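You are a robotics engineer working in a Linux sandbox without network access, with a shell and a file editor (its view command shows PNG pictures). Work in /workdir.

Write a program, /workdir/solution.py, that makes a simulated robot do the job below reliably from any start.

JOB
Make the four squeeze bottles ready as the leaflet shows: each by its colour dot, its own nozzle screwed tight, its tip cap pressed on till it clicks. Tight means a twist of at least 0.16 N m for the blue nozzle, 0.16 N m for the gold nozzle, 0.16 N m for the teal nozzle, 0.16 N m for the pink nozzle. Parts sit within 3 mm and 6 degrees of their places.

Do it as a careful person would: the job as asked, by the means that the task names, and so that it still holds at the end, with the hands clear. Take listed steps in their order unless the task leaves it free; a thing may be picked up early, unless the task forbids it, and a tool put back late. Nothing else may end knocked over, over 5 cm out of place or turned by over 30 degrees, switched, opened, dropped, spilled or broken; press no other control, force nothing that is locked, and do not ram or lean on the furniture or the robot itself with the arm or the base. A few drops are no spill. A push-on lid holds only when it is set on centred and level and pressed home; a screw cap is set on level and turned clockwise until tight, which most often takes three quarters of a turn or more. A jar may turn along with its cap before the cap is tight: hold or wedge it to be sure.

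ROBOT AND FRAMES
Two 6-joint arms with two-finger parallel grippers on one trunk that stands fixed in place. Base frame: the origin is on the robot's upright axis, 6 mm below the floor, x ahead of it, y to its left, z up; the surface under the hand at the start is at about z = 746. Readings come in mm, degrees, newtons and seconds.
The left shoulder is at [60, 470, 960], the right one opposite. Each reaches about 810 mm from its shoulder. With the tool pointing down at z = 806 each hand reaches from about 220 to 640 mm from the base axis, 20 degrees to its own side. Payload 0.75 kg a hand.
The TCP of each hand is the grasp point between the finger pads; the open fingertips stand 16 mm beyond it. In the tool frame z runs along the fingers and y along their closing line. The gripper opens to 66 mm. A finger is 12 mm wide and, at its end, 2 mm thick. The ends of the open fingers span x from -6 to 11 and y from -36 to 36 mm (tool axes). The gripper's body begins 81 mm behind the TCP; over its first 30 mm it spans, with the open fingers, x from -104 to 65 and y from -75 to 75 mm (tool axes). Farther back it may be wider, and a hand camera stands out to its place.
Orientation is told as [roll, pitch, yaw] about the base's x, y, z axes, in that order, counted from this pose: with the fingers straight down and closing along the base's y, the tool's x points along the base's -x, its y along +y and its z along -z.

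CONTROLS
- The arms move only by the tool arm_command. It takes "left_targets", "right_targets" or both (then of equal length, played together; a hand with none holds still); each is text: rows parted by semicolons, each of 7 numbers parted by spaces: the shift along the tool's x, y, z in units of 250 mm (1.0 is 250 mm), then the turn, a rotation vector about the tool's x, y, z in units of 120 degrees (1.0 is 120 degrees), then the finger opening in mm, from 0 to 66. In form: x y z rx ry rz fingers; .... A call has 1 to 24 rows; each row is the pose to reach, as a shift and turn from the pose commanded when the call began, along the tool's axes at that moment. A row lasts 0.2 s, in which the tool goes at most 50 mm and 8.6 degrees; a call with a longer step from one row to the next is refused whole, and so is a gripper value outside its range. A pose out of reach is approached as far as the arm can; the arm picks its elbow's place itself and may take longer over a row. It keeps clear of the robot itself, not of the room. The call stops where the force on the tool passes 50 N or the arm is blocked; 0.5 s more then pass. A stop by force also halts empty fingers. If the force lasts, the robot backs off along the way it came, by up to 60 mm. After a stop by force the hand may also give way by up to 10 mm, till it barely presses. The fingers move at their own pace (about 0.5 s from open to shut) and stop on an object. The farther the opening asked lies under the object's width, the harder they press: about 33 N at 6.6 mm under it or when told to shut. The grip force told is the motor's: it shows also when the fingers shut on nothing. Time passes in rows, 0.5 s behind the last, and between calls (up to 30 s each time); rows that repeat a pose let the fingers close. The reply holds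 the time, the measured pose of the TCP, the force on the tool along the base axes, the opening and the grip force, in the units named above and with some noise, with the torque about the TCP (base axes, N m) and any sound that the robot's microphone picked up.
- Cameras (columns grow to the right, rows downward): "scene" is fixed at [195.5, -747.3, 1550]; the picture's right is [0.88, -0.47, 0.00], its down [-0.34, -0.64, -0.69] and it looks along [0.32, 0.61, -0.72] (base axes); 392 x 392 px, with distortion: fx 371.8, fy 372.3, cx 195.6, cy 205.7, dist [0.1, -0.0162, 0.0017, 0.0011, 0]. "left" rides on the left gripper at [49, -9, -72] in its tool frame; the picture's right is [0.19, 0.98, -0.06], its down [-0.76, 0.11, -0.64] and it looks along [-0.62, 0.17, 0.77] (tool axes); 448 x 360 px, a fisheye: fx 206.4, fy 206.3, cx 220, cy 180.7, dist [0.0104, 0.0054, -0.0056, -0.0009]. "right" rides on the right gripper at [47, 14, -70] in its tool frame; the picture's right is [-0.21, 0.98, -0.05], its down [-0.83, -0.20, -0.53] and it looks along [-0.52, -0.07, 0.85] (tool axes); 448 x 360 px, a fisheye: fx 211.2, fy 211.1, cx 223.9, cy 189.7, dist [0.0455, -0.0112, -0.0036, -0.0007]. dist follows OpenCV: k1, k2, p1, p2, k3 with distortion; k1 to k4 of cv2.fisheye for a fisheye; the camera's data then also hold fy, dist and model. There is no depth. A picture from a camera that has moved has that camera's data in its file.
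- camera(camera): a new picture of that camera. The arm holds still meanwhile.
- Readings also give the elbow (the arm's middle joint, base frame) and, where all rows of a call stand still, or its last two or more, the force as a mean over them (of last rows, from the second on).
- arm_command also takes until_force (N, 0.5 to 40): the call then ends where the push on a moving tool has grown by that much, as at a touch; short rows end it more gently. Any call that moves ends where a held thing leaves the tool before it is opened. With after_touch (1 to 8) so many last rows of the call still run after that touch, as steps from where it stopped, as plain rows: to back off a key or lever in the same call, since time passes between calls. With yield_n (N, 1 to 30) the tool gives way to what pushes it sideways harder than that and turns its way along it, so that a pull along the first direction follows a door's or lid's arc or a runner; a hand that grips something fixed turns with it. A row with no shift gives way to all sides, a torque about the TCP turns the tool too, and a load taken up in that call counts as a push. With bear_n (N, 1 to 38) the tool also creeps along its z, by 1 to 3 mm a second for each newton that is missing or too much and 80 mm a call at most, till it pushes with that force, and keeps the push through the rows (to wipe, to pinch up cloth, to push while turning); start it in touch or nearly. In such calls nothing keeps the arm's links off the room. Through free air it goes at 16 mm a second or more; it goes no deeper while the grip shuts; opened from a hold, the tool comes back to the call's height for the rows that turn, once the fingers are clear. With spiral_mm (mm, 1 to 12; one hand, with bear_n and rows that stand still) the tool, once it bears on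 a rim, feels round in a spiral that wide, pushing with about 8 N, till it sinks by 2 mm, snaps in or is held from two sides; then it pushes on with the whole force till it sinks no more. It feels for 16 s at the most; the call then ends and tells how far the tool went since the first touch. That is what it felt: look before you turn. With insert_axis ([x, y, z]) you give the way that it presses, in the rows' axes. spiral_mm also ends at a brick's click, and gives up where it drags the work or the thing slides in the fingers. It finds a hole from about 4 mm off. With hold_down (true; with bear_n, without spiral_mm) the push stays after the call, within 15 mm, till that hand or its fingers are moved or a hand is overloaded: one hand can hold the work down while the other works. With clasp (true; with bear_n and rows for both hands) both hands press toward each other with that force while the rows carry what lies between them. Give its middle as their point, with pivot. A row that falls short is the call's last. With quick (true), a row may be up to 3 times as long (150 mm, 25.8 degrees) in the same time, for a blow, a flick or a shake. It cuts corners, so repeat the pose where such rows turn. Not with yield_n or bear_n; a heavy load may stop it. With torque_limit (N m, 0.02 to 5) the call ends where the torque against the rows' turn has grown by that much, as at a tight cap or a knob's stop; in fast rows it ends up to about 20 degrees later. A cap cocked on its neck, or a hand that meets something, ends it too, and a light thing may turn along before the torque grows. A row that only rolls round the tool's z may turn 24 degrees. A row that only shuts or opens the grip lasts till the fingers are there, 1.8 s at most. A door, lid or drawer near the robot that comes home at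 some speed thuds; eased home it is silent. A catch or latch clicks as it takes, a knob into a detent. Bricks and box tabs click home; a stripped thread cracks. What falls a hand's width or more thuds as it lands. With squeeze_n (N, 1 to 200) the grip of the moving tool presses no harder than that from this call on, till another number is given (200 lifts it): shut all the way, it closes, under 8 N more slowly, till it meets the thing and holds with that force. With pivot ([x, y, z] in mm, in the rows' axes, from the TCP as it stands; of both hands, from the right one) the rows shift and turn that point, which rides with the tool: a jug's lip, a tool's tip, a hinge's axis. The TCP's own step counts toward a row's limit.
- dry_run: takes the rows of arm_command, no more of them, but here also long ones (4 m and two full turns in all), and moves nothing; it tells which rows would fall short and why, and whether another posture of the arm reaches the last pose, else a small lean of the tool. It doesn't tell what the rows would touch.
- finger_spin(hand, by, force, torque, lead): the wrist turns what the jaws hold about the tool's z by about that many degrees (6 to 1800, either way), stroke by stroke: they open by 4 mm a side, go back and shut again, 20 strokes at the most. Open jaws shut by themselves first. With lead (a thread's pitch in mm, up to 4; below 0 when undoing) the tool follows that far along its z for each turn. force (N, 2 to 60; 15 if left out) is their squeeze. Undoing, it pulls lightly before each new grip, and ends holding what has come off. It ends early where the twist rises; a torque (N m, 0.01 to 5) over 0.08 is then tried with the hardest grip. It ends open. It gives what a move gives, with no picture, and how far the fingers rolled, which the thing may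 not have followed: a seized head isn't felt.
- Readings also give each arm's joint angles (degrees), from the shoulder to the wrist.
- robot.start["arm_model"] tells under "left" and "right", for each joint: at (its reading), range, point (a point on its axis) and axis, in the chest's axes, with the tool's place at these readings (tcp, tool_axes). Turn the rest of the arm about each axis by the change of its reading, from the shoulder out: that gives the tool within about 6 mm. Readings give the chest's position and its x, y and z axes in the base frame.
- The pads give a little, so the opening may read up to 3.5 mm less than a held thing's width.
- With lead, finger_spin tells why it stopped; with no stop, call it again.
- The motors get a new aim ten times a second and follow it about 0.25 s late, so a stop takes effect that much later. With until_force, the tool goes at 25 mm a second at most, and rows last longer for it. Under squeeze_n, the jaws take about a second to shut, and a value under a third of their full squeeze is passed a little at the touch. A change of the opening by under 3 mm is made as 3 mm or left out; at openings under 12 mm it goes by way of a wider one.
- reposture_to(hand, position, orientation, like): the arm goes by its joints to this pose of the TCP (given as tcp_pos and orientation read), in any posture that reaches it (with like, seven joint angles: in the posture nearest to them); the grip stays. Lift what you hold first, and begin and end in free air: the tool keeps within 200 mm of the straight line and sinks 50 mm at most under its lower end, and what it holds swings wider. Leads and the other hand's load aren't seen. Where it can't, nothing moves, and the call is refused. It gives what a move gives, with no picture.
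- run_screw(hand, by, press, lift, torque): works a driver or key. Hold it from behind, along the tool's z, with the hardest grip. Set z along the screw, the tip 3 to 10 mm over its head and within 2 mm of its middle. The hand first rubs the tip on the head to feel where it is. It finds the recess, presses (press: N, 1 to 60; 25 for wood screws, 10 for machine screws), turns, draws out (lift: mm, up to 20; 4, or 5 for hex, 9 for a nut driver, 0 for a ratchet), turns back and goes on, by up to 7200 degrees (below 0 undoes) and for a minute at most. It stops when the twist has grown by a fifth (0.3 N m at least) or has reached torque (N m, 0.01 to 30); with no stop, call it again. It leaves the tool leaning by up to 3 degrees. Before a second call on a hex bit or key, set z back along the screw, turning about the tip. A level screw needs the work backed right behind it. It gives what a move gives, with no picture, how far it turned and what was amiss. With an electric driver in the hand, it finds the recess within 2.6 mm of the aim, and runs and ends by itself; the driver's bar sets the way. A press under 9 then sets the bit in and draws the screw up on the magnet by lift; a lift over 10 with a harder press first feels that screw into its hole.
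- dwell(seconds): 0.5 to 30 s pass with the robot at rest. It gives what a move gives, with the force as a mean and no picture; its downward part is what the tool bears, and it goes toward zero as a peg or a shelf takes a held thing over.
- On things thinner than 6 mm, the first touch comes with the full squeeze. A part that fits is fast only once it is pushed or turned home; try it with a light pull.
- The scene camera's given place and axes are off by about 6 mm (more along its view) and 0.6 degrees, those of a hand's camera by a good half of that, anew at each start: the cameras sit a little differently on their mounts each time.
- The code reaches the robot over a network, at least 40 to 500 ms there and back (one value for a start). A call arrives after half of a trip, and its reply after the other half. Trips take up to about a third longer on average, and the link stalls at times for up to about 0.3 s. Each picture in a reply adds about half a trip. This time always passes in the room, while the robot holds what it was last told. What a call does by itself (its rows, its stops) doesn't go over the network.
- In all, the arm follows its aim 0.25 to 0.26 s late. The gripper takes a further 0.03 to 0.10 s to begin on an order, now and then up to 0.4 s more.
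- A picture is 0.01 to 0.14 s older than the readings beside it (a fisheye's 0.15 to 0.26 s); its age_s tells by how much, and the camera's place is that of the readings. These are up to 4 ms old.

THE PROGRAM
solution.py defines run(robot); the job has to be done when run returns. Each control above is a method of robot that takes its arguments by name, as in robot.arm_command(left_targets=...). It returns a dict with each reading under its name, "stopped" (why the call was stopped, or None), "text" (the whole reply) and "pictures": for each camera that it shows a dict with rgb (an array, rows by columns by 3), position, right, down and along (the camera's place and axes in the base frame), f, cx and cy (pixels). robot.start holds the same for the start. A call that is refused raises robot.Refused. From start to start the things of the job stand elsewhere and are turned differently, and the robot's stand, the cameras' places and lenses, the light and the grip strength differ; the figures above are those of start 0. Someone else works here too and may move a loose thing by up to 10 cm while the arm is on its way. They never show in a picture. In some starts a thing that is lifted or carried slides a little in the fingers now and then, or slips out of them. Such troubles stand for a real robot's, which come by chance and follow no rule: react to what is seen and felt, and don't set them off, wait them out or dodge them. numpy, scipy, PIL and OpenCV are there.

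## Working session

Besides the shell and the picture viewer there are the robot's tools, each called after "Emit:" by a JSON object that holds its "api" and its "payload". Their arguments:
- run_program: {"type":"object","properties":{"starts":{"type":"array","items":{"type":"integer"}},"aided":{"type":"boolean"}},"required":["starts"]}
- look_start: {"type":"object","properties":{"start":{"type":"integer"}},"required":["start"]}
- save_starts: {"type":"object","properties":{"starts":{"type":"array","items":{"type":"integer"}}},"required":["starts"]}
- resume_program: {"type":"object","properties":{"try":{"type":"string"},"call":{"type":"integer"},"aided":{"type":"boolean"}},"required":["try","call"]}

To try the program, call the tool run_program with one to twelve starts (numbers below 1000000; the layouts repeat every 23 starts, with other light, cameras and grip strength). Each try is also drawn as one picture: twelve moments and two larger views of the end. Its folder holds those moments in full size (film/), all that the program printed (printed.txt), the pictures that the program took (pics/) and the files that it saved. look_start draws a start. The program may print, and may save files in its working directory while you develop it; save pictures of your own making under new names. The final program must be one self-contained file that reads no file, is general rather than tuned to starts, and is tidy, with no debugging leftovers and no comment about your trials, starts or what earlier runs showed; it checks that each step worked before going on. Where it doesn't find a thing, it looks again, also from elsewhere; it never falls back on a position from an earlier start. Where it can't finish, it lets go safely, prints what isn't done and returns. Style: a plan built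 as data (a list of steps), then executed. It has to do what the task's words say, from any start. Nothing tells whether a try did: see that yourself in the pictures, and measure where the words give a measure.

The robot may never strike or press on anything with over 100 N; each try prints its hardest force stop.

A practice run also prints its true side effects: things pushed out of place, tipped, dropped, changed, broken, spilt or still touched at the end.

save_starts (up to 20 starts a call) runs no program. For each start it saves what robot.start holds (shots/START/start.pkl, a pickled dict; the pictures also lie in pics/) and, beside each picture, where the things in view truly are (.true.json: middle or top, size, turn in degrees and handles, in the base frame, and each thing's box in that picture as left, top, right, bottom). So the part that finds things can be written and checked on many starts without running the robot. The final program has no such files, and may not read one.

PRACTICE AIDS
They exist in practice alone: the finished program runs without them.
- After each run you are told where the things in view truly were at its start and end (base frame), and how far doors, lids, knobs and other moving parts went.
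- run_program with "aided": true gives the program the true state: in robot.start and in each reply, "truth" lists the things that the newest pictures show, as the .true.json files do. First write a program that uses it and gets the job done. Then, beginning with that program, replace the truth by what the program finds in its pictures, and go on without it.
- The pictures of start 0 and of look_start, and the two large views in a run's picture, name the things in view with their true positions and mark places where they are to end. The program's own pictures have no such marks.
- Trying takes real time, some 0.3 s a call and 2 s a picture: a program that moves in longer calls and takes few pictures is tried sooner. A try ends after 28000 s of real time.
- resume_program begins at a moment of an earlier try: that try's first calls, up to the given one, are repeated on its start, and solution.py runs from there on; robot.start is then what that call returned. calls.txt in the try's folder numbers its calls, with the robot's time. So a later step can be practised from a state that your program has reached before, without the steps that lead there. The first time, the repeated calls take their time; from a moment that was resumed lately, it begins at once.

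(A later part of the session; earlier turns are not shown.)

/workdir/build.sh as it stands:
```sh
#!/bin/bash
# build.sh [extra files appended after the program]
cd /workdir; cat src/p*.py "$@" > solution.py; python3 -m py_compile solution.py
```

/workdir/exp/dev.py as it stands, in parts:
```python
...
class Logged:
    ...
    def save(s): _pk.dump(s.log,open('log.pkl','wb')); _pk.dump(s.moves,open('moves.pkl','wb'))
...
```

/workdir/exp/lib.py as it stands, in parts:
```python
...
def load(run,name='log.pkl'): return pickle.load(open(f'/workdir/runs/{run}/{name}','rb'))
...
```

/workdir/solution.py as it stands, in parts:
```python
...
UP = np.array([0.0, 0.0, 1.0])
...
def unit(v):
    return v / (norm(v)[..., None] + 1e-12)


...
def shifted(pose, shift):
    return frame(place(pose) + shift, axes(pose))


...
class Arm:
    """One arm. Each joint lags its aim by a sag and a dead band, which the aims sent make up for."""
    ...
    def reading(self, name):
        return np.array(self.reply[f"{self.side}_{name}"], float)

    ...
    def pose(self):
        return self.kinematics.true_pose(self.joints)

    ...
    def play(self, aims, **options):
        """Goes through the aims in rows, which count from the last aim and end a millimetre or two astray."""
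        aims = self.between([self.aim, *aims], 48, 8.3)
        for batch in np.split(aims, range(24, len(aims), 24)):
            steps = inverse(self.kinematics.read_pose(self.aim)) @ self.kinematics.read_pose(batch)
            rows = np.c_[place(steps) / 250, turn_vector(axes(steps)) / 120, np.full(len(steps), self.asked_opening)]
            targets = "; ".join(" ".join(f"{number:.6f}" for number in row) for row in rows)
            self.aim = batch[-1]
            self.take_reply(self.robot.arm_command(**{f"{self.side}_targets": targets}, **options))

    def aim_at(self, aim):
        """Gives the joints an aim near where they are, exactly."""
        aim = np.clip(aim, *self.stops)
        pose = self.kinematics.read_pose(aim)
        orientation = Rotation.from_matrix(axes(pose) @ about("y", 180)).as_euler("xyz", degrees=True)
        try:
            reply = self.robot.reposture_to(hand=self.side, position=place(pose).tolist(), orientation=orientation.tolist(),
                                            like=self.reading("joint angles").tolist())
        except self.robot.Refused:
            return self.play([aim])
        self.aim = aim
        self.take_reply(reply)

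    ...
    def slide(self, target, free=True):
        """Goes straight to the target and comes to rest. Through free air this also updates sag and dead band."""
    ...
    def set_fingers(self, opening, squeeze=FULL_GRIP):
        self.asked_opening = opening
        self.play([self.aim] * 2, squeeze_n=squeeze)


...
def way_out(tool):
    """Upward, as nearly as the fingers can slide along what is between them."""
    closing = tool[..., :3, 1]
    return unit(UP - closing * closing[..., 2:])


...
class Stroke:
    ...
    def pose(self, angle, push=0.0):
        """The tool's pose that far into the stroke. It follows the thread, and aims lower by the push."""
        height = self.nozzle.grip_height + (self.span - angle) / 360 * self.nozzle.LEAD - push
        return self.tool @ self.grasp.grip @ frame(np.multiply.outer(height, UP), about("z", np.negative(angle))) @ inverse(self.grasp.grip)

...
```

```bash
cd /workdir && cat src/p5_parts.py
```

```text
# ------------------------------------------------------------------------------------------------
# The loose parts. A part's z axis points up when it is fitted; its origin is the middle of its
# coloured body.
# ------------------------------------------------------------------------------------------------

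def past_corner(a, b):
    """The distance from a square corner, given those from its two faces; negative inside."""
    return np.where((a > 0) & (b > 0), np.hypot(a, b), np.maximum(a, b))


@dataclass
class Block:
    """A box, with the edges along its z axis rounded, that stands for a thing to keep clear of."""
    pose: np.ndarray
    half: np.ndarray
    rounding: float = 3.0

    def cloud(self, count=2):
        return carry(self.pose, self.half * grid(*[np.linspace(-1, 1, count)] * 3))

    def distance(self, points):
        x, y, end = np.moveaxis(np.abs((points - place(self.pose)) @ axes(self.pose)) - self.half, -1, 0)
        return past_corner(past_corner(x + self.rounding, y + self.rounding) - self.rounding, end)


class Piece:
    """A convex piece of one colour."""

    def __init__(self, corners, colour):
        self.corners, self.colour = corners, colour
        self.middle = corners.mean(0)
        self.faces = np.unique(ConvexHull(corners).equations.round(5), axis=0)

    def block(self, pose):
        low, high = self.corners.min(0), self.corners.max(0)
        rounding = (np.sqrt(2) * high[0] - norm(self.corners[:, :2]).max()) / (np.sqrt(2) - 1)
        return Block(pose @ frame((low + high) / 2), (high - low) / 2, rounding)

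    def outline(self, eye):
        forward = unit(self.middle - eye)
        across = np.linalg.svd(forward[None])[2][1:]
        offsets = self.corners - eye
        flat = offsets @ across.T / np.maximum(offsets @ forward, 1)[:, None]
        loop = self.corners[cv2.convexHull(flat.astype(np.float32) * 100, returnPoints=False)[:, 0]]
        sides = np.roll(loop, -1, 0) - loop
        lengths = norm(sides @ across.T) + 1e-9
        ends = np.cumsum(lengths)
        marks = np.linspace(0, ends[-1], int(np.clip(ends[-1] / 1.3, 16, 100)), endpoint=False)
        side = np.searchsorted(ends, marks, side="right")
        points = loop[side] + sides[side] * (1 - (ends[side] - marks) / lengths[side])[:, None]
        return points, unit(points - self.middle), unit(sides[side])

    def met_at(self, eye, points):
        """How far along the way from the eye to each point the piece is met; infinite if it is not."""
        speed = (points - eye) @ self.faces[:, :3].T + 1e-12
        times = -(self.faces[:, :3] @ eye + self.faces[:, 3]) / speed
        enters, leaves = np.where(speed < 0, times, 0).max(1), np.where(speed > 0, times, np.inf).min(1)
        return np.where(enters < leaves, enters, np.inf)


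class Solid:
    """A shape made of convex pieces, among other pieces that may hide some of its outline."""

    def __init__(self, pieces, among=()):
        self.pieces, self.among = pieces, list(among)
        self.corners = np.vstack([piece.corners for piece in pieces])

    def outline(self, eye):
        outlines = []
        for index, piece in enumerate(self.pieces):
            points, outward, along = piece.outline(eye)
            shown = np.ones(len(points), bool)
            for other in self.pieces + self.among:
                if other is not piece:
                    met = other.met_at(eye, points + 0.4 * outward)
                    shown &= met == np.inf if other.colour == piece.colour else met > 1
            outlines.append((points[shown], outward[shown], along[shown], np.full(shown.sum(), index)))
        return [np.concatenate(column) for column in zip(*outlines)]

    def edge_signal(self, view, lines, kinds):
        colours = sample(view.rgb, lines, cv2.INTER_CUBIC)
        tint = np.choose(kinds[:, None], [sample(view.tints[piece.colour], lines) for piece in self.pieces])
        inside, outside = tint[:, :-8], tint[:, 8:]
        shaded = np.array([piece.colour == "white" for piece in self.pieces])[kinds, None] * np.clip((inside - 0.45) * 5, 0, 0.35)
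        return norm(colours[:, 5:-3] - colours[:, 3:-5]), np.clip((inside - outside) / 0.2, shaded, 1)


def lathe(profile):
    """The corners of a round piece, from (radius, height) pairs."""
    spokes = about("z", np.arange(0, 360, 11.25))[..., 0]
    return np.vstack([radius * spokes + height * UP for radius, height in profile])


def rounded_box(half, radius):
    ball = unit(grid([0, 1], [0, 1], [0, 1])[1:])
    return np.vstack([signs * (np.array(half) - radius + radius * ball) for signs in grid([-1, 1], [-1, 1], [-1, 1])])


@dataclass
class Grasp:
    grip: np.ndarray     # the part's pose in the tool's frame
    width: float
    cost: float = 0.0
    fitting_cost: float = 0.0
    spare: float = 14.0  # how much wider than the part the fingers open

    @property
    def opening(self):
        return self.width + self.spare


def across_axis(pitch, height, overreach, spin=0):
    """A grip across a part's axis at that height. At pitch 0 the fingers come from the part's top."""
    return frame([1.7, 0, FINGER[0, 0] - overreach], about("y", 180 + pitch) @ about("z", spin)) @ frame(-height * UP)


def along_axis(side, overreach):
    """A grip in which the fingers close along a part's axis."""
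    return frame([1.7, 0, FINGER[0, 0] - overreach], about("x", 90 * side))


class Part:
    """A loose part. The sizes are those of a set whose holder is 280 mm long."""

    NAME = ""
    BODY, WHITE = [], []           # corners of the coloured and of the white pieces
    RESTS = ()                     # the leans at which it can lie on the table
    SPINS = range(0, 360, 10)      # turns about its axis that make no difference
    SEAT = 0.0                     # its height over the holder's top when it is set in its place
    ENTRY = 0.0                    # how far it sinks from the rim to its seat

    def __init__(self, colour, scale):
        self.colour, self.scale = colour, scale
        self.shape = Solid([Piece(scale * corners, colour) for corners in self.BODY]
                           + [Piece(scale * corners, "white") for corners in self.WHITE])
        self.body = self.shape.pieces[0].corners
        self.radius = self.body[:, 0].max()
        self.foot, self.top = self.shape.corners[:, 2].min(), self.shape.corners[:, 2].max()
        self.round = len(self.SPINS) > 4
        self.pose = None
        self.seated, self.fast = False, False      # whether it is on its seat; whether tight or clicked there
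        self.turned = 0                            # how far it has been turned there

    def __str__(self):
        return f"{self.colour} {self.NAME}"

    @property
    def sunk(self):
        """How far it has sunk since it was set in its place."""
        return 0.0

    def resting(self, spot, rotation):
        """The pose in which its lowest point is level with the spot."""
        return frame(spot - (rotation[..., 2, :] @ self.shape.corners.T).min(-1)[..., None] * UP, rotation)

    def at_rest(self, pose):
        """The pose with its lean set to that of a rest, if it is close to one."""
        change = min(np.subtract(self.RESTS, lean(pose)), key=abs)
        return nudged(pose, np.r_[0, 0, 0, unit(np.cross(UP, pose[:3, 2])) * change * (abs(change) < 75 / self.radius)])

    def variants(self, pose):
        """The pose, and those that a fit may mistake for it."""
        swivels = about("z", [0, -25, 25, -50, 50, 90]) @ axes(pose)
        others = [swivels @ about("x", 180), about("y", self.RESTS)] if self.round else []
        return frame(place(pose), np.vstack([swivels, *others]))

    def floor(self, pose):
        return carry(pose, self.shape.corners)[:, 2].min()

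    def balls(self):
        """Balls (x, y, z, radius) along its axis that cover it."""
        return grid([0], [0], np.linspace(self.foot + 0.6 * self.radius, self.top - 0.6 * self.radius, 5), [1.3 * self.radius])

    def alike(self, pose):
        """The poses that cannot be told from this one."""
        if self.round:
            pose = frame(place(pose), about("z", heading(pose[:3, 2])) @ about("y", lean(pose)))
        return pose @ frame(rotation=about("z", self.SPINS))

    def nearest_alike(self, pose, other):
        """Of the poses that cannot be told from this one, the one nearest to the other."""
        relative = axes(pose).T @ axes(other)
        spin = np.degrees(np.arctan2(relative[1, 0] - relative[0, 1], relative[0, 0] + relative[1, 1]))
        return pose @ frame(rotation=about("z", spin if self.round else 90 * round(spin / 90)))


PITCHES = np.arange(-140, 141, 10)


def sighting_cost(pitch):
    """Low at the pitches at which the camera sees the held part from its side, with the seat below it."""
    return max(abs(pitch - 30) - 12, 0) / 10 + 4 * (pitch < 0)


class Bottle(Part):
    NAME, RESTS, SPINS = "bottle", (0, 90), range(0, 360, 90)
    SEAT, ENTRY = 12.2, 28.0
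    BODY = [rounded_box([19.8, 19.8, 40.2], 4.9), lathe([(16, 40.2), (11, 45.4)])]
    WHITE = [lathe([(11.2, 45.4), (11.2, 56.5)])]

    @cached_property
    def grasps(self):
        by_body = [Grasp(across_axis(pitch, 28 * self.scale, 14), 2 * self.radius, abs(pitch) / 40, -min(pitch, 0) / 20)
                   for pitch in PITCHES]
        pitches = (-90, -45, -30, 30, 45, 55, 65, 90, 115)
        heights = 47.5 * self.scale + np.abs(about("z", pitches)[:, :2, 0]) @ [4, 4.8]     # the fingertips end above its shoulder
        by_neck = [Grasp(across_axis(pitch, height, 4, spin), 22.4 * self.scale, 8 + abs(pitch) / 20, 30)
                   for pitch, height in zip(pitches, heights) for spin in range(0, 90, 15)]
        by_foot = [Grasp(across_axis(pitch, -22 * self.scale, 14), 2 * self.radius, 30, np.inf) for pitch in PITCHES if abs(pitch) > 75]
        return by_body + by_neck + by_foot


class Nozzle(Part):
    NAME, RESTS = "nozzle", (0, 90, 114)
    SEAT, ENTRY = 70.1, 6.8
    THREAD, LEAD = 6.0, 3.0      # how far it sinks as it is screwed on: in all, and in one turn
    TURNS = 360 * THREAD / LEAD
    grip_height = 0.0            # how much higher than usual it is gripped for turning
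    BODY = [lathe([(14.85, -8.2), (14.85, 8.2)])]
    WHITE = [lathe([(9.1, 8.2), (6.2, 22.6)]), lathe([(3.5, 22.6), (3.5, 34.2), (2.7, 35.2)])]

    @cached_property
    def grasps(self):
        heights = np.maximum(about("z", np.abs(PITCHES))[:, :2, 0] @ [7.5, 4.8] - 6.3, 0)     # the fingertips end above its foot
        by_collar = [Grasp(across_axis(pitch, height, 7.5), 2 * self.radius, 0, sighting_cost(pitch)) for pitch, height in zip(PITCHES, heights)]
        by_edge = [Grasp(along_axis(side, -10 * self.scale), 16.4 * self.scale, 20, np.inf) for side in (-1, 1)]
        by_tip = [Grasp(across_axis(pitch, 28 * self.scale, 1), 7 * self.scale, 25, np.inf, 8) for pitch in range(-70, 71, 5)]
        return by_collar + by_edge + by_tip

    @property
    def sunk(self):
        return self.THREAD * (1 if self.fast else min(self.turned / self.TURNS, 1))

    @cached_property
    def turning_grasps(self):
        """Grasps so high on the collar that the fingertips stay off the bottle's shoulder."""
        pitches = PITCHES[np.abs(PITCHES) < 85]
        heights = np.abs(about("z", pitches)[:, :2, 0]) @ [6, 8.5] - 3.5
        return [Grasp(across_axis(pitch, height, 6), 2 * self.radius) for pitch, height in zip(pitches, heights)]


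class Cap(Part):
    NAME, RESTS = "tip cap", (0, 90, 180)
    SEAT, ENTRY = 97.1, 12.6
    BODY = [lathe([(6.45, -10.4), (6.45, 7.3), (4.5, 10.4)])]

    @cached_property
    def grasps(self):
        cosine, sine = np.abs(about("z", PITCHES)[:, :2, 0].T)
        overreach = np.where(sine > 0.4, np.minimum((self.radius - 0.8 - 4.8 * cosine) / (sine + 1e-6), 6), 6)
        by_sides = [Grasp(across_axis(pitch, 0, over), 2 * self.radius, 6 / over + cost, sighting_cost(pitch), spare)
                    for pitch, over in zip(PITCHES, overreach) for spare, cost in ((14, 0), (7, 12))]
        return by_sides + [Grasp(along_axis(side, over), 2 * self.top, 18 - 2 * over, np.inf) for side in (-1, 1) for over in (1.5, 4)]

    @cached_property
    def pressing_grasps(self):
        """Poses in which the lowest edge of the shut fingers rests on its top."""
        return [Grasp(shifted(across_axis(pitch, self.top, 0), [4.8 * np.sign(pitch), 0, 0]), 0, abs(pitch) / 20, spare=0)
                for pitch in range(-50, 71, 10)]


KINDS = (Bottle, Nozzle, Cap)


def overlap(hull, pixels):
    """How well the hull of the pixels matches a hull, from 0 to 1."""
    other = cv2.convexHull(pixels.astype(np.float32))
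    common = cv2.intersectConvexConvex(hull, other)[0]
    return common / (cv2.contourArea(hull) + cv2.contourArea(other) - common + 1e-6)


def leads(part, views, masks, level, allowed):
    """Where patches of its colour suggest that the part lies: for each such place, its likeliest poses."""
    attitudes = np.vstack([grid(range(0, 360, 15) if rest % 180 else [0] if part.round else range(0, 90, 15), [rest])
                           for rest in part.RESTS])
    poses = part.resting(level * UP, about("z", attitudes[:, 0]) @ about("y", attitudes[:, 1]))
    hints = []
    for view, mask in zip(views, masks):
        for hull, middle in view.patches[part.colour]:
            spots = view.on_level(middle, poses[:, 2, 3])
            width = np.sqrt(cv2.contourArea(hull)) * norm(spots[0] - place(view.pose)) / view.focal[0]
            if 0.9 < width / part.radius < 4.5 and mask[int(middle[1]), int(middle[0])] and allowed(spots[0]):
                merits = np.array([overlap(hull, pixels) for pixels in view.project(carry(frame(spots, axes(poses)), part.body))])
                hints.append((merits, spots, view))
    groups = []
    for merits, spots, view in sorted((hint for hint in hints if hint[0].max() > 0.45), key=lambda hint: -hint[0].max()):
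        for centre, group in groups:
            if norm(spots - centre).min() < 10 + part.radius:
                group.setdefault(view, (merits ** 4, spots))
                break
        else:
            groups.append((spots[merits.argmax()], {view: (merits ** 4, spots)}))
    found = []
    for _, group in groups:
        merits, spots = map(np.array, zip(*group.values()))
        sights = spots - np.array([place(view.pose) for view in group])[:, None]
        across = 1.02 * np.eye(3) - unit(sights)[..., None] * unit(sights)[..., None, :]     # a view tells little along its ray
        weights = across * ((merits + 1e-6) / norm(sights) ** 2)[..., None, None]
        spots = np.linalg.solve(weights.sum(0), (weights @ spots[..., None]).sum(0))[..., 0]
        spots[:, 2] = poses[:, 2, 3]
        found.append((merits.sum(0).max(), frame(spots, axes(poses))[np.argsort(-merits.sum(0))]))
    return [likely for _, likely in sorted(found, key=lambda lead: -lead[0])]


def distinct(poses, count):
    """The first few poses whose axes point different ways."""
    kept = []
    for pose in poses:
        if all(pose[:3, 2] @ other[:3, 2] < 0.8 for other in kept):
            kept.append(pose)
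    return kept[:count]
```

```bash
cd /workdir && awk '$1>=2350 && $1<=2450' runs/056_start236/calls.txt | sed 's/reposture_to/R/; s/arm_command/A/; s/dwell/d/; s/ s / /' | tr '\n' ';' ; echo; cat > exp/probe236.py <<'E'


def run(robot):
    arm = Arm.__new__(Arm)
    start = dict(robot.start)
    start["pictures"] = dict(left=robot.camera(camera="left")["pictures"]["left"])
    print(sorted(start))
    import pickle
    if "arm_model" not in start:
        start["arm_model"] = pickle.load(open("/workdir/shots/0/start.pkl", "rb"))["arm_model"]
    class R:
        def __getattr__(self, name):
            return start if name == "start" else getattr(robot, name)
    arm = Arm(R(), "left")
    arm.asked_opening = 0

    def show(tag):
        r = robot.camera(camera="left")
        r2 = robot.camera(camera="scene")
        print(tag, arm.reading("tcp_pos"), arm.reading("orientation"), "open", arm.opening, "F", arm.reading("contact_force"), arm.sounds)
        for t in r["truth"] if isinstance(r["truth"], list) else sum(r["truth"].values(), []):
            if "pink" in str(t.get("name")):
                print("    ", {k: v for k, v in t.items() if k not in ("box", "size")})
    show("after press")
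    arm.slide(shifted(arm.pose, 4 * UP), free=False)
    show("up 4")
    for opening in (5, 15, 30):
        arm.set_fingers(opening)
        show(f"open {opening}")
    for i in range(4):
        arm.slide(shifted(arm.pose, 10 * UP))
        show(f"rise {i}")
E
./build.sh exp/probe236.py; grep -n "^HOVER" solution.py; ls shots | head -3
```

```text
2350 2817.0 d;2351 2817.1 camera;2352 2818.2 R;2353 2822.2 A;2354 2823.0 R;2355 2827.1 A;2356 2828.2 d;2357 2829.0 R;2358 2830.1 d;2359 2830.2 camera;2360 2831.4 R;2361 2832.5 d;2362 2833.3 R;2363 2834.4 d;2364 2835.3 R;2365 2836.4 d;2366 2837.2 R;2367 2838.3 d;2368 2839.2 R;2369 2840.3 d;2370 2841.1 R;2371 2842.2 d;2372 2843.1 R;2373 2844.2 d;2374 2845.3 A;2375 2846.2 R;2376 2847.3 d;2377 2848.1 R;2378 2849.2 d;2379 2850.0 R;2380 2851.2 d;2381 2852.0 R;2382 2853.1 d;2383 2854.0 R;2384 2855.0 A;2385 2856.2 A;2386 2856.3 camera;2387 2857.3 R;2388 2858.5 d;2389 2859.4 R;2390 2863.4 A;2391 2864.5 d;2392 2864.6 camera;2393 2865.5 R;2394 2867.9 A;2395 2869.1 d;2396 2869.2 camera;2397 2870.6 A;2398 2871.4 R;2399 2876.2 A;2400 2877.3 d;2401 2878.2 R;2402 2882.0 A;2403 2882.9 R;2404 2886.7 A;2405 2887.8 d;2406 2887.9 camera;2407 2889.3 A;2408 2890.2 R;2409 2891.3 d;2410 2892.2 R;2411 2893.3 d;2412 2894.2 R;2413 2895.3 d;2414 2896.1 R;2415 2897.2 d;2416 2898.1 R;2417 2899.2 d;2418 2900.2 A;2419 2901.0 R;2420 2902.2 d;2421 2903.0 R;2422 2904.1 d;2423 2904.9 R;2424 2906.1 d;2425 2906.9 R;2426 2908.0 d;2427 2908.8 R;2428 2909.9 d;2429 2910.8 R;2430 2911.9 d;2431 2912.8 R;2432 2913.9 d;2433 2914.7 R;2434 2915.8 d;2435 2916.7 R;2436 2917.8 d;2437 2918.7 R;2438 2919.8 d;2439 2920.7 R;2440 2921.6 R;2441 2922.7 d;2442 2923.9 A;2443 2925.1 A;2444 2926.3 A;2445 2927.3 R;2446 2928.4 d;2447 2929.3 R;2448 2933.1 A;2449 2934.2 d;2450 2934.3 camera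;
1593:HOVER = 45.0
0
1
10
```

Emit:
{"api": "resume_program", "payload": {"try": "056_start236", "call": 2439, "aided": true}}

```text
start 236: the program ran to its end; ended at 2937 s after 32 calls; force stops 0; side effects: the hand isn't clear of sq tip pink; picture: runs/057_start236/film.png
truly, at the start (base frame, mm): squeeze bottle holder middle [517.0, 30.0, 752.0], turned -12.0 degrees; blue squeeze bottle middle [486.0, 241.0, 789.0], turned -40.0 degrees; gold squeeze bottle middle [456.0, 361.0, 789.0], turned -173.0 degrees; teal squeeze bottle middle [579.0, 353.0, 789.0], turned -155.0 degrees; pink squeeze bottle middle [555.0, 223.0, 789.0], turned 38.0 degrees; blue nozzle middle [511.0, -377.0, 756.0], turned -98.0 degrees; gold nozzle middle [627.0, -201.0, 743.0], turned 45.0 degrees; teal nozzle middle [626.0, -359.0, 756.0], turned 122.0 degrees; pink nozzle middle [605.0, -429.0, 756.0], turned -148.0 degrees; blue tip cap middle [401.0, -292.0, 739.0], turned 52.0 degrees; gold tip cap middle [363.0, -351.0, 739.0], turned -77.0 degrees; teal tip cap middle [443.0, -197.0, 739.0], turned -44.0 degrees; pink tip cap middle [415.0, -400.0, 739.0], turned -33.0 degrees; nozzle board middle [611.0, -356.0, 737.0], turned -109.0 degrees
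truly, at the end (base frame, mm): squeeze bottle holder middle [516.0, 26.0, 752.0], turned -15.0 degrees; blue squeeze bottle middle [427.0, 57.0, 791.0], turned 163.0 degrees; gold squeeze bottle middle [488.0, 41.0, 791.0], turned 73.0 degrees; teal squeeze bottle middle [549.0, 25.0, 791.0], turned -106.0 degrees; pink squeeze bottle middle [602.0, 35.0, 818.0], turned 160.0 degrees; blue nozzle middle [427.0, 57.0, 846.0], turned -142.0 degrees; gold nozzle middle [488.0, 41.0, 846.0], turned 71.0 degrees; teal nozzle middle [549.0, 25.0, 846.0], turned -161.0 degrees; pink nozzle middle [602.0, 35.0, 872.0], turned 169.0 degrees; blue tip cap middle [401.0, -292.0, 739.0], turned 52.0 degrees; gold tip cap middle [363.0, -351.0, 739.0], turned -77.0 degrees; teal tip cap middle [443.0, -197.0, 739.0], turned -44.0 degrees; pink tip cap middle [602.0, 35.0, 891.0], turned -114.0 degrees; bottle rack leaflet middle [825.0, -7.0, 871.0], turned -90.0 degrees; bottle board middle [557.0, 268.0, 737.0], turned -85.0 degrees; nozzle board middle [611.0, -356.0, 737.0], turned -109.0 degrees
squeeze bottle', 'centre': [611.0, 13.0, 792.0], 'yaw': 167.0, 'tilt': 4, 'foot_top_z': [744.0, 841.0]}
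     {'name': 'pink nozzle', 'centre': [611.0, 8.0, 847.0], 'yaw': 176.0, 'tilt': 4, 'foot_top_z': [825.0, 869.0]}
     {'name': 'pink tip cap', 'centre': [611.0, 7.0, 866.0], 'yaw': -108.0, 'tilt': 5, 'foot_top_z': [855.0, 876.0]}
open 30 [605.7  23.1 885.4] [  6.   50.3 168.4] open 30.0 F [ 1.7  1.4 -6.1] 
     {'name': 'pink squeeze bottle', 'centre': [610.0, 7.0, 792.0], 'yaw': 165.0, 'tilt': 4, 'foot_top_z': [744.0, 840.0]}
     {'name': 'pink nozzle', 'centre': [609.0, 3.0, 847.0], 'yaw': 174.0, 'tilt': 4, 'foot_top_z': [824.0, 869.0]}
     {'name': 'pink tip cap', 'centre': [609.0, 1.0, 865.0], 'yaw': -109.0, 'tilt': 5, 'foot_top_z': [855.0, 876.0]}
rise 0 [605.   24.2 890.3] [  5.4  49.8 168. ] open 30.0 F [ 0.5 -0.4 -6.7] 
     {'name': 'pink squeeze bottle', 'centre': [609.0, 7.0, 797.0], 'yaw': 166.0, 'tilt': 4, 'foot_top_z': [749.0, 845.0]}
     {'name': 'pink nozzle', 'centre': [609.0, 4.0, 851.0], 'yaw': 174.0, 'tilt': 4, 'foot_top_z': [829.0, 873.0]}
     {'name': 'pink tip cap', 'centre': [609.0, 2.0, 870.0], 'yaw': -108.0, 'tilt': 4, 'foot_top_z': [860.0, 881.0]}
rise 1 [605.1  24.6 900.5] [  5.2  49.7 167.9] open 30.0 F [-1.3  1.7 -7. ] 
     {'name': 'pink squeeze bottle', 'centre': [609.0, 7.0, 807.0], 'yaw': 165.0, 'tilt': 4, 'foot_top_z': [759.0, 855.0]}
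     {'name': 'pink nozzle', 'centre': [609.0, 4.0, 862.0], 'yaw': 174.0, 'tilt': 4, 'foot_top_z': [840.0, 883.0]}
     {'name': 'pink tip cap', 'centre': [609.0, 3.0, 880.0], 'yaw': -108.0, 'tilt': 4, 'foot_top_z': [870.0, 891.0]}
rise 2 [604.5  25.2 907.4] [  4.9  49.5 167.7] open 30.0 F [-0.1  0.1 -7.5] 
     {'name': 'pink squeeze bottle', 'centre': [609.0, 8.0, 814.0], 'yaw': 166.0, 'tilt': 4, 'foot_top_z': [766.0, 862.0]}
     {'name': 'pink nozzle', 'centre': [609.0, 5.0, 868.0], 'yaw': 174.0, 'tilt': 4, 'foot_top_z': [846.0, 890.0]}
     {'name': 'pink tip cap', 'centre': [608.0, 3.0, 887.0], 'yaw': -108.0, 'tilt': 4, 'foot_top_z': [877.0, 898.0]}
rise 3 [604.5  25.  921.5] [  5.4  50.  168.1] open 30.0 F [ 0.4  0.7 -5.3] 
     {'name': 'pink squeeze bottle', 'centre': [602.0, 35.0, 818.0], 'yaw': 160.0, 'tilt': 0, 'foot_top_z': [771.0, 864.0]}
     {'name': 'pink nozzle', 'centre': [602.0, 35.0, 872.0], 'yaw': 169.0, 'tilt': 0, 'foot_top_z': [851.0, 893.0]}
     {'name': 'pink tip cap', 'centre': [602.0, 35.0, 891.0], 'yaw': -114.0, 'tilt': 0, 'foot_top_z': [881.0, 901.0]}
```

```bash
cd /workdir && ./build.sh && cat runs/057_start236/printed.txt | head -30; ls runs/057_start236/pics | grep png | sort -n | tail -22 | tr '\n' ' '; python3 - <<'E'
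from PIL import Image, ImageDraw
import glob,os
names=sorted(glob.glob("runs/057_start236/pics/*_left.png"),key=lambda n:int(os.path.basename(n).split("_")[0]))[-9:]
W=Image.new("RGB",(448*3,360*3))
for i,n in enumerate(names):
    im=Image.open(n).convert("RGB").crop((130,40,354,220)).resize((448,360),Image.LANCZOS); ImageDraw.Draw(im).text((5,5),os.path.basename(n),fill=(255,255,0)); W.paste(im,(448*(i%3),360*(i//3)))
W.save("exp/m236b.png")
E
```

```text
['arm_model', 'chest axes', 'chest position', 'left_contact_force', 'left_elbow', 'left_finger_force', 'left_ft_torque', 'left_grip_width', 'left_joint angles', 'left_orientation', 'left_tcp_pos', 'pictures', 'right_contact_force', 'right_elbow', 'right_finger_force', 'right_ft_torque', 'right_grip_width', 'right_joint angles', 'right_orientation', 'right_tcp_pos', 'stopped', 't', 'text', 'truth']
after press [603.9  20.3 883.4] [  6.4  50.7 168.6] open 0.0 F [-2.7  3.1  0.4] 
     {'name': 'pink squeeze bottle', 'centre': [612.0, 14.0, 791.0], 'yaw': 167.0, 'tilt': 1, 'foot_top_z': [744.0, 839.0]}
     {'name': 'pink nozzle', 'centre': [613.0, 13.0, 846.0], 'yaw': 176.0, 'tilt': 1, 'foot_top_z': [824.0, 867.0]}
     {'name': 'pink tip cap', 'centre': [613.0, 13.0, 865.0], 'yaw': -108.0, 'tilt': 2, 'foot_top_z': [854.0, 875.0]}
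up 4 [603.7  21.1 884. ] [  6.1  50.3 168.5] open 0.0 F [-1.2  1.  -7.1] 
     {'name': 'pink squeeze bottle', 'centre': [612.0, 15.0, 791.0], 'yaw': 167.0, 'tilt': 2, 'foot_top_z': [744.0, 839.0]}
     {'name': 'pink nozzle', 'centre': [612.0, 14.0, 846.0], 'yaw': 176.0, 'tilt': 2, 'foot_top_z': [825.0, 868.0]}
     {'name': 'pink tip cap', 'centre': [613.0, 14.0, 865.0], 'yaw': -108.0, 'tilt': 2, 'foot_top_z': [855.0, 875.0]}
open 5 [603.9  21.1 885.1] [  6.4  50.4 168.9] open 5.9 F [ 4.8 -5.4 -5.3] 
     {'name': 'pink squeeze bottle', 'centre': [611.0, 14.0, 792.0], 'yaw': 167.0, 'tilt': 3, 'foot_top_z': [744.0, 840.0]}
     {'name': 'pink nozzle', 'centre': [612.0, 11.0, 847.0], 'yaw': 176.0, 'tilt': 3, 'foot_top_z': [825.0, 869.0]}
     {'name': 'pink tip cap', 'centre': [612.0, 10.0, 866.0], 'yaw': -108.0, 'tilt': 3, 'foot_top_z': [855.0, 876.0]}
open 15 [604.6  21.7 885.3] [  6.4  50.5 168.9] open 14.8 F [ 7.7 -7.8 -4.7] 
     {'name': 'pink squeeze bottle', 'centre': [611.0, 13.0, 792.0], 'yaw': 167.0, 'tilt': 4, 'foot_top_z': [744.0, 841.0]}
     {'name': 'pink nozzle', 'centre': [611.0, 8.0, 847.0], 'yaw': 176.0, 'tilt': 4, 'foot_top_z': [825.0, 869.0]}
     {'name': 'pink tip cap', 'centre': [611.0, 7.0, 866.0], 'yaw': -108.0, 'tilt': 5, 'foot_top_z': [855.0, 876.0]}
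open 30 [605.7  23.1 885.4] [  6.   50.3 168.4] open 30.0 F [ 1.7  1.4 -6.1] 
     {'name': 'pink squeeze bottle', 'centre': [610.0, 7.0, 792.0], 'yaw': 165.0, 'tilt': 4, 'foot_top_z': [744.0, 840.0]}
     {'name': 'pink nozzle', 'centre': [609.0, 3.0, 847.0], 'yaw': 174.0, 'tilt': 4, 'foot_top_z': [824.0, 869.0]}
     {'name': 'pink tip cap', 'centre': [609.0, 1.0, 865.0], 'yaw': -109.0, 'tilt': 5, 'foot_top_z': [855.0, 876.0]}
rise 0 [605.   24.2 890.3] [  5.4  49.8 168. ] open 30.0 F [ 0.5 -0.4 -6.7] 
     {'name': 'pink squeeze bottle', 'centre': [609.0, 7.0, 797.0], 'yaw': 166.0, 'tilt': 4, 'foot_top_z': [749.0, 845.0]}
     {'name': 'pink nozzle', 'centre': [609.0, 4.0, 851.0], 'yaw': 174.0, 'tilt': 4, 'foot_top_z': [829.0, 873.0]}
     {'name': 'pink tip cap', 'centre': [609.0, 2.0, 870.0], 'yaw': -108.0, 'tilt': 4, 'foot_top_z': [860.0, 881.0]}
rise 1 [605.1  24.6 900.5] [  5.2  49.7 167.9] open 30.0 F [-1.3  1.7 -7. ] 
     {'name': 'pink squeeze bottle', 'centre': [609.0, 7.0, 807.0], 'yaw': 165.0, 'tilt': 4, 'foot_top_z': [759.0, 855.0]}
     {'name': 'pink nozzle', 'centre': [609.0, 4.0, 862.0], 'yaw': 174.0, 'tilt': 4, 'foot_top_z': [840.0, 883.0]}
     {'name': 'pink tip cap', 'centre': [609.0, 3.0, 880.0], 'yaw': -108.0, 'tilt': 4, 'foot_top_z': [870.0, 891.0]}
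rise 2 [604.5  25.2 907.4] [  4.9  49.5 167.7] open 30.0 F [-0.1  0.1 -7.5] 
2521_left.png 2522_left.png 2523_scene.png 2526_left.png 2527_scene.png 2529_left.png 2530_scene.png 2532_left.png 2533_scene.png 2535_left.png 2536_scene.png 2539_left.png 2540_scene.png 2543_left.png 2544_scene.png 2547_left.png 2548_scene.png 2551_left.png 2552_scene.png 
```

View /workdir/exp/m236b.png

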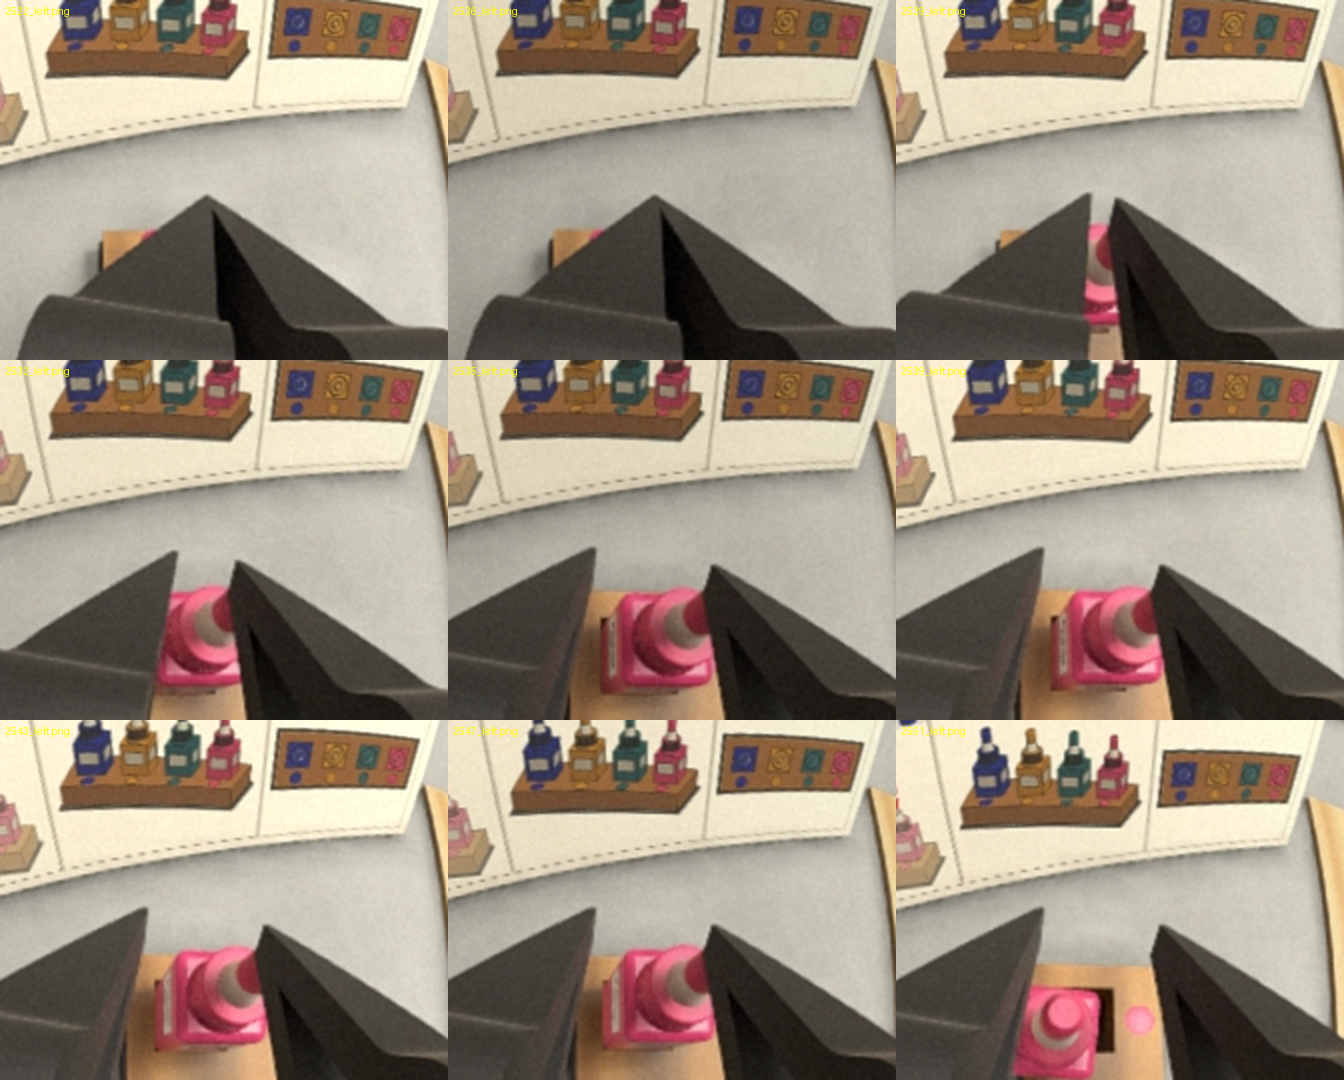

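```bash
cd /workdir && cat > exp/probe_head.py <<'E'


def run(robot):
    start = dict(robot.start)
    start["pictures"] = dict(left=robot.camera(camera="left")["pictures"]["left"])
    class R:
        def __getattr__(self, name):
            return start if name == "start" else getattr(robot, name)
    arm = Arm(R(), "left")
    arm.asked_opening = 0

    def show(tag):
        r = robot.camera(camera="left")
        T = {t["name"]: t for t in r["truth"]}
        c, h = T.get("pink tip cap", {}), T.get("squeeze bottle holder", {})
        print(tag, arm.reading("tcp_pos"), "o", arm.opening, "F", arm.reading("contact_force").round(), c.get("centre"), c.get("tilt"), h.get("yaw"), arm.sounds)
    show("after press")
    back = unit(way_out(arm.pose) * [1, 1, 0]) if False else unit(-arm.pose[:3, 2] * [1, 1, 0])
    p0 = arm.pose
E
cat exp/probe_head.py - > exp/probe236.py <<'E'
    for h in (4, 8, 12, 16):
        arm.slide(shifted(p0, h * UP), free=False)
        show(f"up {h}")
    for opening in (5, 15, 30):
        arm.set_fingers(opening)
        show(f"open {opening}")
E
./build.sh exp/probe236.py; grep -n -A6 "^def way_out" solution.py
```

```text
1597:def way_out(tool):
1598-    """Upward, as nearly as the fingers can slide along what is between them."""
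1599-    closing = tool[..., :3, 1]
1600-    return unit(UP - closing * closing[..., 2:])
1601-
1602-
1603-def cheapest(costs):
```

Emit:
{"api": "resume_program", "payload": {"try": "056_start236", "call": 2439, "aided": true}}

```text
start 236: the program ran to its end; ended at 2934 s after 20 calls; force stops 0; side effects: sq tip pink is still touched; picture: runs/058_start236/film.png
truly, at the start (base frame, mm): squeeze bottle holder middle [517.0, 30.0, 752.0], turned -12.0 degrees; blue squeeze bottle middle [486.0, 241.0, 789.0], turned -40.0 degrees; gold squeeze bottle middle [456.0, 361.0, 789.0], turned -173.0 degrees; teal squeeze bottle middle [579.0, 353.0, 789.0], turned -155.0 degrees; pink squeeze bottle middle [555.0, 223.0, 789.0], turned 38.0 degrees; blue nozzle middle [511.0, -377.0, 756.0], turned -98.0 degrees; gold nozzle middle [627.0, -201.0, 743.0], turned 45.0 degrees; teal nozzle middle [626.0, -359.0, 756.0], turned 122.0 degrees; pink nozzle middle [605.0, -429.0, 756.0], turned -148.0 degrees; blue tip cap middle [401.0, -292.0, 739.0], turned 52.0 degrees; gold tip cap middle [363.0, -351.0, 739.0], turned -77.0 degrees; teal tip cap middle [443.0, -197.0, 739.0], turned -44.0 degrees; pink tip cap middle [415.0, -400.0, 739.0], turned -33.0 degrees; nozzle board middle [611.0, -356.0, 737.0], turned -109.0 degrees
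truly, at the end (base frame, mm): squeeze bottle holder middle [517.0, 29.0, 752.0], turned -13.0 degrees; blue squeeze bottle middle [427.0, 58.0, 791.0], turned 164.0 degrees; gold squeeze bottle middle [488.0, 44.0, 791.0], turned 74.0 degrees; teal squeeze bottle middle [550.0, 30.0, 791.0], turned -106.0 degrees; pink squeeze bottle middle [610.0, 10.0, 806.0], turned 167.0 degrees; blue nozzle middle [427.0, 58.0, 846.0], turned -140.0 degrees; gold nozzle middle [488.0, 44.0, 846.0], turned 72.0 degrees; teal nozzle middle [550.0, 30.0, 846.0], turned -160.0 degrees; pink nozzle middle [608.0, 2.0, 860.0], turned 176.0 degrees; blue tip cap middle [401.0, -292.0, 739.0], turned 52.0 degrees; gold tip cap middle [363.0, -351.0, 739.0], turned -77.0 degrees; teal tip cap middle [443.0, -197.0, 739.0], turned -44.0 degrees; pink tip cap middle [608.0, -1.0, 879.0], turned -108.0 degrees; bottle rack leaflet middle [825.0, -7.0, 871.0], turned -90.0 degrees; bottle board middle [557.0, 268.0, 737.0], turned -85.0 degrees; nozzle board middle [611.0, -356.0, 737.0], turned -109.0 degrees
after press [603.9  20.3 883.4] o 0.0 F [-3.  3.  0.] [613.0, 13.0, 865.0] 2 -13.0 
up 4 [603.8  21.1 884.5] o 0.0 F [-1.  1. -5.] [613.0, 14.0, 866.0] 2 -13.0 
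up 8 [602.9  20.4 885.8] o 0.0 F [-0.  1. -8.] [612.0, 13.0, 867.0] 2 -13.0 
up 12 [603.2  20.6 889.7] o 0.0 F [ 10. -11.  -5.] [612.0, 13.0, 871.0] 2 -13.0 
up 16 [603.   21.  893.9] o 0.0 F [ 0.  1. -7.] [612.0, 13.0, 875.0] 2 -13.0 
open 5 [603.1  20.7 896.4] o 5.9 F [ 3. -4. -6.] [611.0, 10.0, 877.0] 3 -13.0 
open 15 [603.3  20.8 896.9] o 15.2 F [ 3. -2. -6.] [610.0, 6.0, 877.0] 5 -13.0 
open 30 [603.4  20.3 898.8] o 30.0 F [-0.  0. -6.] [608.0, -1.0, 879.0] 9 -13.0
```

```bash
cd /workdir && cat exp/probe_head.py - > exp/probe236.py <<'E'
    arm.slide(shifted(p0, 4 * UP), free=False)
    for i in range(3):
        for opening in (5, 15):
            arm.set_fingers(opening)
        show(f"open {opening}")
        arm.set_fingers(0, 8)
        show("shut")
    arm.set_fingers(8)
    for h in (4, 8, 12, 16):
        arm.slide(shifted(p0, 4 * UP + h * back), free=False)
        show(f"back {h}")
    for h in (8, 0, -4, -8, -12):
        arm.slide(shifted(p0, 4 * UP + h * back), free=False)
        show(f"back {h}")
E
./build.sh exp/probe236.py
```

```text
(no output)
```

Emit:
{"api": "resume_program", "payload": {"try": "056_start236", "call": 2439, "aided": true}}

```text
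start 236: the program ran to its end; ended at 2957 s after 47 calls; force stops 0; side effects: sq tip pink is still touched; picture: runs/059_start236/film.png
truly, at the start (base frame, mm): squeeze bottle holder middle [517.0, 30.0, 752.0], turned -12.0 degrees; blue squeeze bottle middle [486.0, 241.0, 789.0], turned -40.0 degrees; gold squeeze bottle middle [456.0, 361.0, 789.0], turned -173.0 degrees; teal squeeze bottle middle [579.0, 353.0, 789.0], turned -155.0 degrees; pink squeeze bottle middle [555.0, 223.0, 789.0], turned 38.0 degrees; blue nozzle middle [511.0, -377.0, 756.0], turned -98.0 degrees; gold nozzle middle [627.0, -201.0, 743.0], turned 45.0 degrees; teal nozzle middle [626.0, -359.0, 756.0], turned 122.0 degrees; pink nozzle middle [605.0, -429.0, 756.0], turned -148.0 degrees; blue tip cap middle [401.0, -292.0, 739.0], turned 52.0 degrees; gold tip cap middle [363.0, -351.0, 739.0], turned -77.0 degrees; teal tip cap middle [443.0, -197.0, 739.0], turned -44.0 degrees; pink tip cap middle [415.0, -400.0, 739.0], turned -33.0 degrees; nozzle board middle [611.0, -356.0, 737.0], turned -109.0 degrees
truly, at the end (base frame, mm): squeeze bottle holder middle [520.0, 28.0, 752.0], turned -14.0 degrees; blue squeeze bottle middle [429.0, 58.0, 791.0], turned 164.0 degrees; gold squeeze bottle middle [491.0, 43.0, 791.0], turned 74.0 degrees; teal squeeze bottle middle [552.0, 28.0, 791.0], turned -106.0 degrees; pink squeeze bottle middle [615.0, 10.0, 793.0], turned 167.0 degrees; blue nozzle middle [429.0, 58.0, 846.0], turned -141.0 degrees; gold nozzle middle [491.0, 43.0, 846.0], turned 72.0 degrees; teal nozzle middle [552.0, 28.0, 846.0], turned -160.0 degrees; pink nozzle middle [619.0, 5.0, 847.0], turned 175.0 degrees; blue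 tip cap middle [401.0, -292.0, 739.0], turned 52.0 degrees; gold tip cap middle [363.0, -351.0, 739.0], turned -77.0 degrees; teal tip cap middle [443.0, -197.0, 739.0], turned -44.0 degrees; pink tip cap middle [620.0, 4.0, 866.0], turned -113.0 degrees; bottle rack leaflet middle [825.0, -7.0, 871.0], turned -90.0 degrees; bottle board middle [557.0, 268.0, 737.0], turned -85.0 degrees; nozzle board middle [611.0, -356.0, 737.0], turned -109.0 degrees
after press [603.9  20.3 883.4] o 0.0 F [-3.  3.  0.] [613.0, 13.0, 865.0] 2 -13.0 
open 15 [604.9  21.6 885.8] o 14.8 F [ 11. -11.  -5.] [611.0, 7.0, 866.0] 5 -13.0 
shut [604.1  20.3 885.9] o 0.0 F [ 2. -3. -6.] [613.0, 12.0, 866.0] 2 -13.0 
open 15 [604.7  21.  886. ] o 15.2 F [ 5. -7. -5.] [611.0, 6.0, 866.0] 5 -13.0 
shut [603.7  20.  885.8] o 0.0 F [ 5. -5.  0.] [613.0, 13.0, 867.0] 2 -13.0 
open 15 [604.2  20.5 886.7] o 15.2 F [-2.  2. -6.] [610.0, 6.0, 867.0] 5 -13.0 
shut [604.3  20.4 886.7] o 0.8 F [ 5. -6. -6.] [613.0, 12.0, 867.0] 2 -13.0 
back 4 [599.7  22.6 885. ] o 7.4 F [ 4. -4. -6.] [608.0, 11.0, 865.0] 3 -13.0 
back 8 [596.5  23.2 885.4] o 7.4 F [ 13. -14.  -5.] [605.0, 12.0, 865.0] 3 -13.0 
back 12 [593.   25.1 885.4] o 7.4 F [10. -8. -6.] [602.0, 13.0, 866.0] 5 -13.0 
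back 16 [590.3  27.2 885.4] o 7.4 F [ 14. -14.  -5.] [600.0, 15.0, 866.0] 5 -13.0 
back 8 [596.2  23.4 885.1] o 7.4 F [-11.  10.   1.] [604.0, 12.0, 865.0] 3 -13.0 
back 0 [602.8  19.9 885.4] o 7.4 F [-13.  12.   2.] [610.0, 9.0, 866.0] 5 -13.0 
back -4 [606.6  18.3 885.6] o 7.4 F [-14.  12.   1.] [614.0, 7.0, 866.0] 6 -13.0 
back -8 [609.1  16.6 885.6] o 7.4 F [-15.  14.   1.] [616.0, 5.0, 866.0] 7 -13.0 
back -12 [613.   14.5 885.9] o 7.4 F [-15.  14.   1.] [620.0, 4.0, 866.0] 7 -14.0
```

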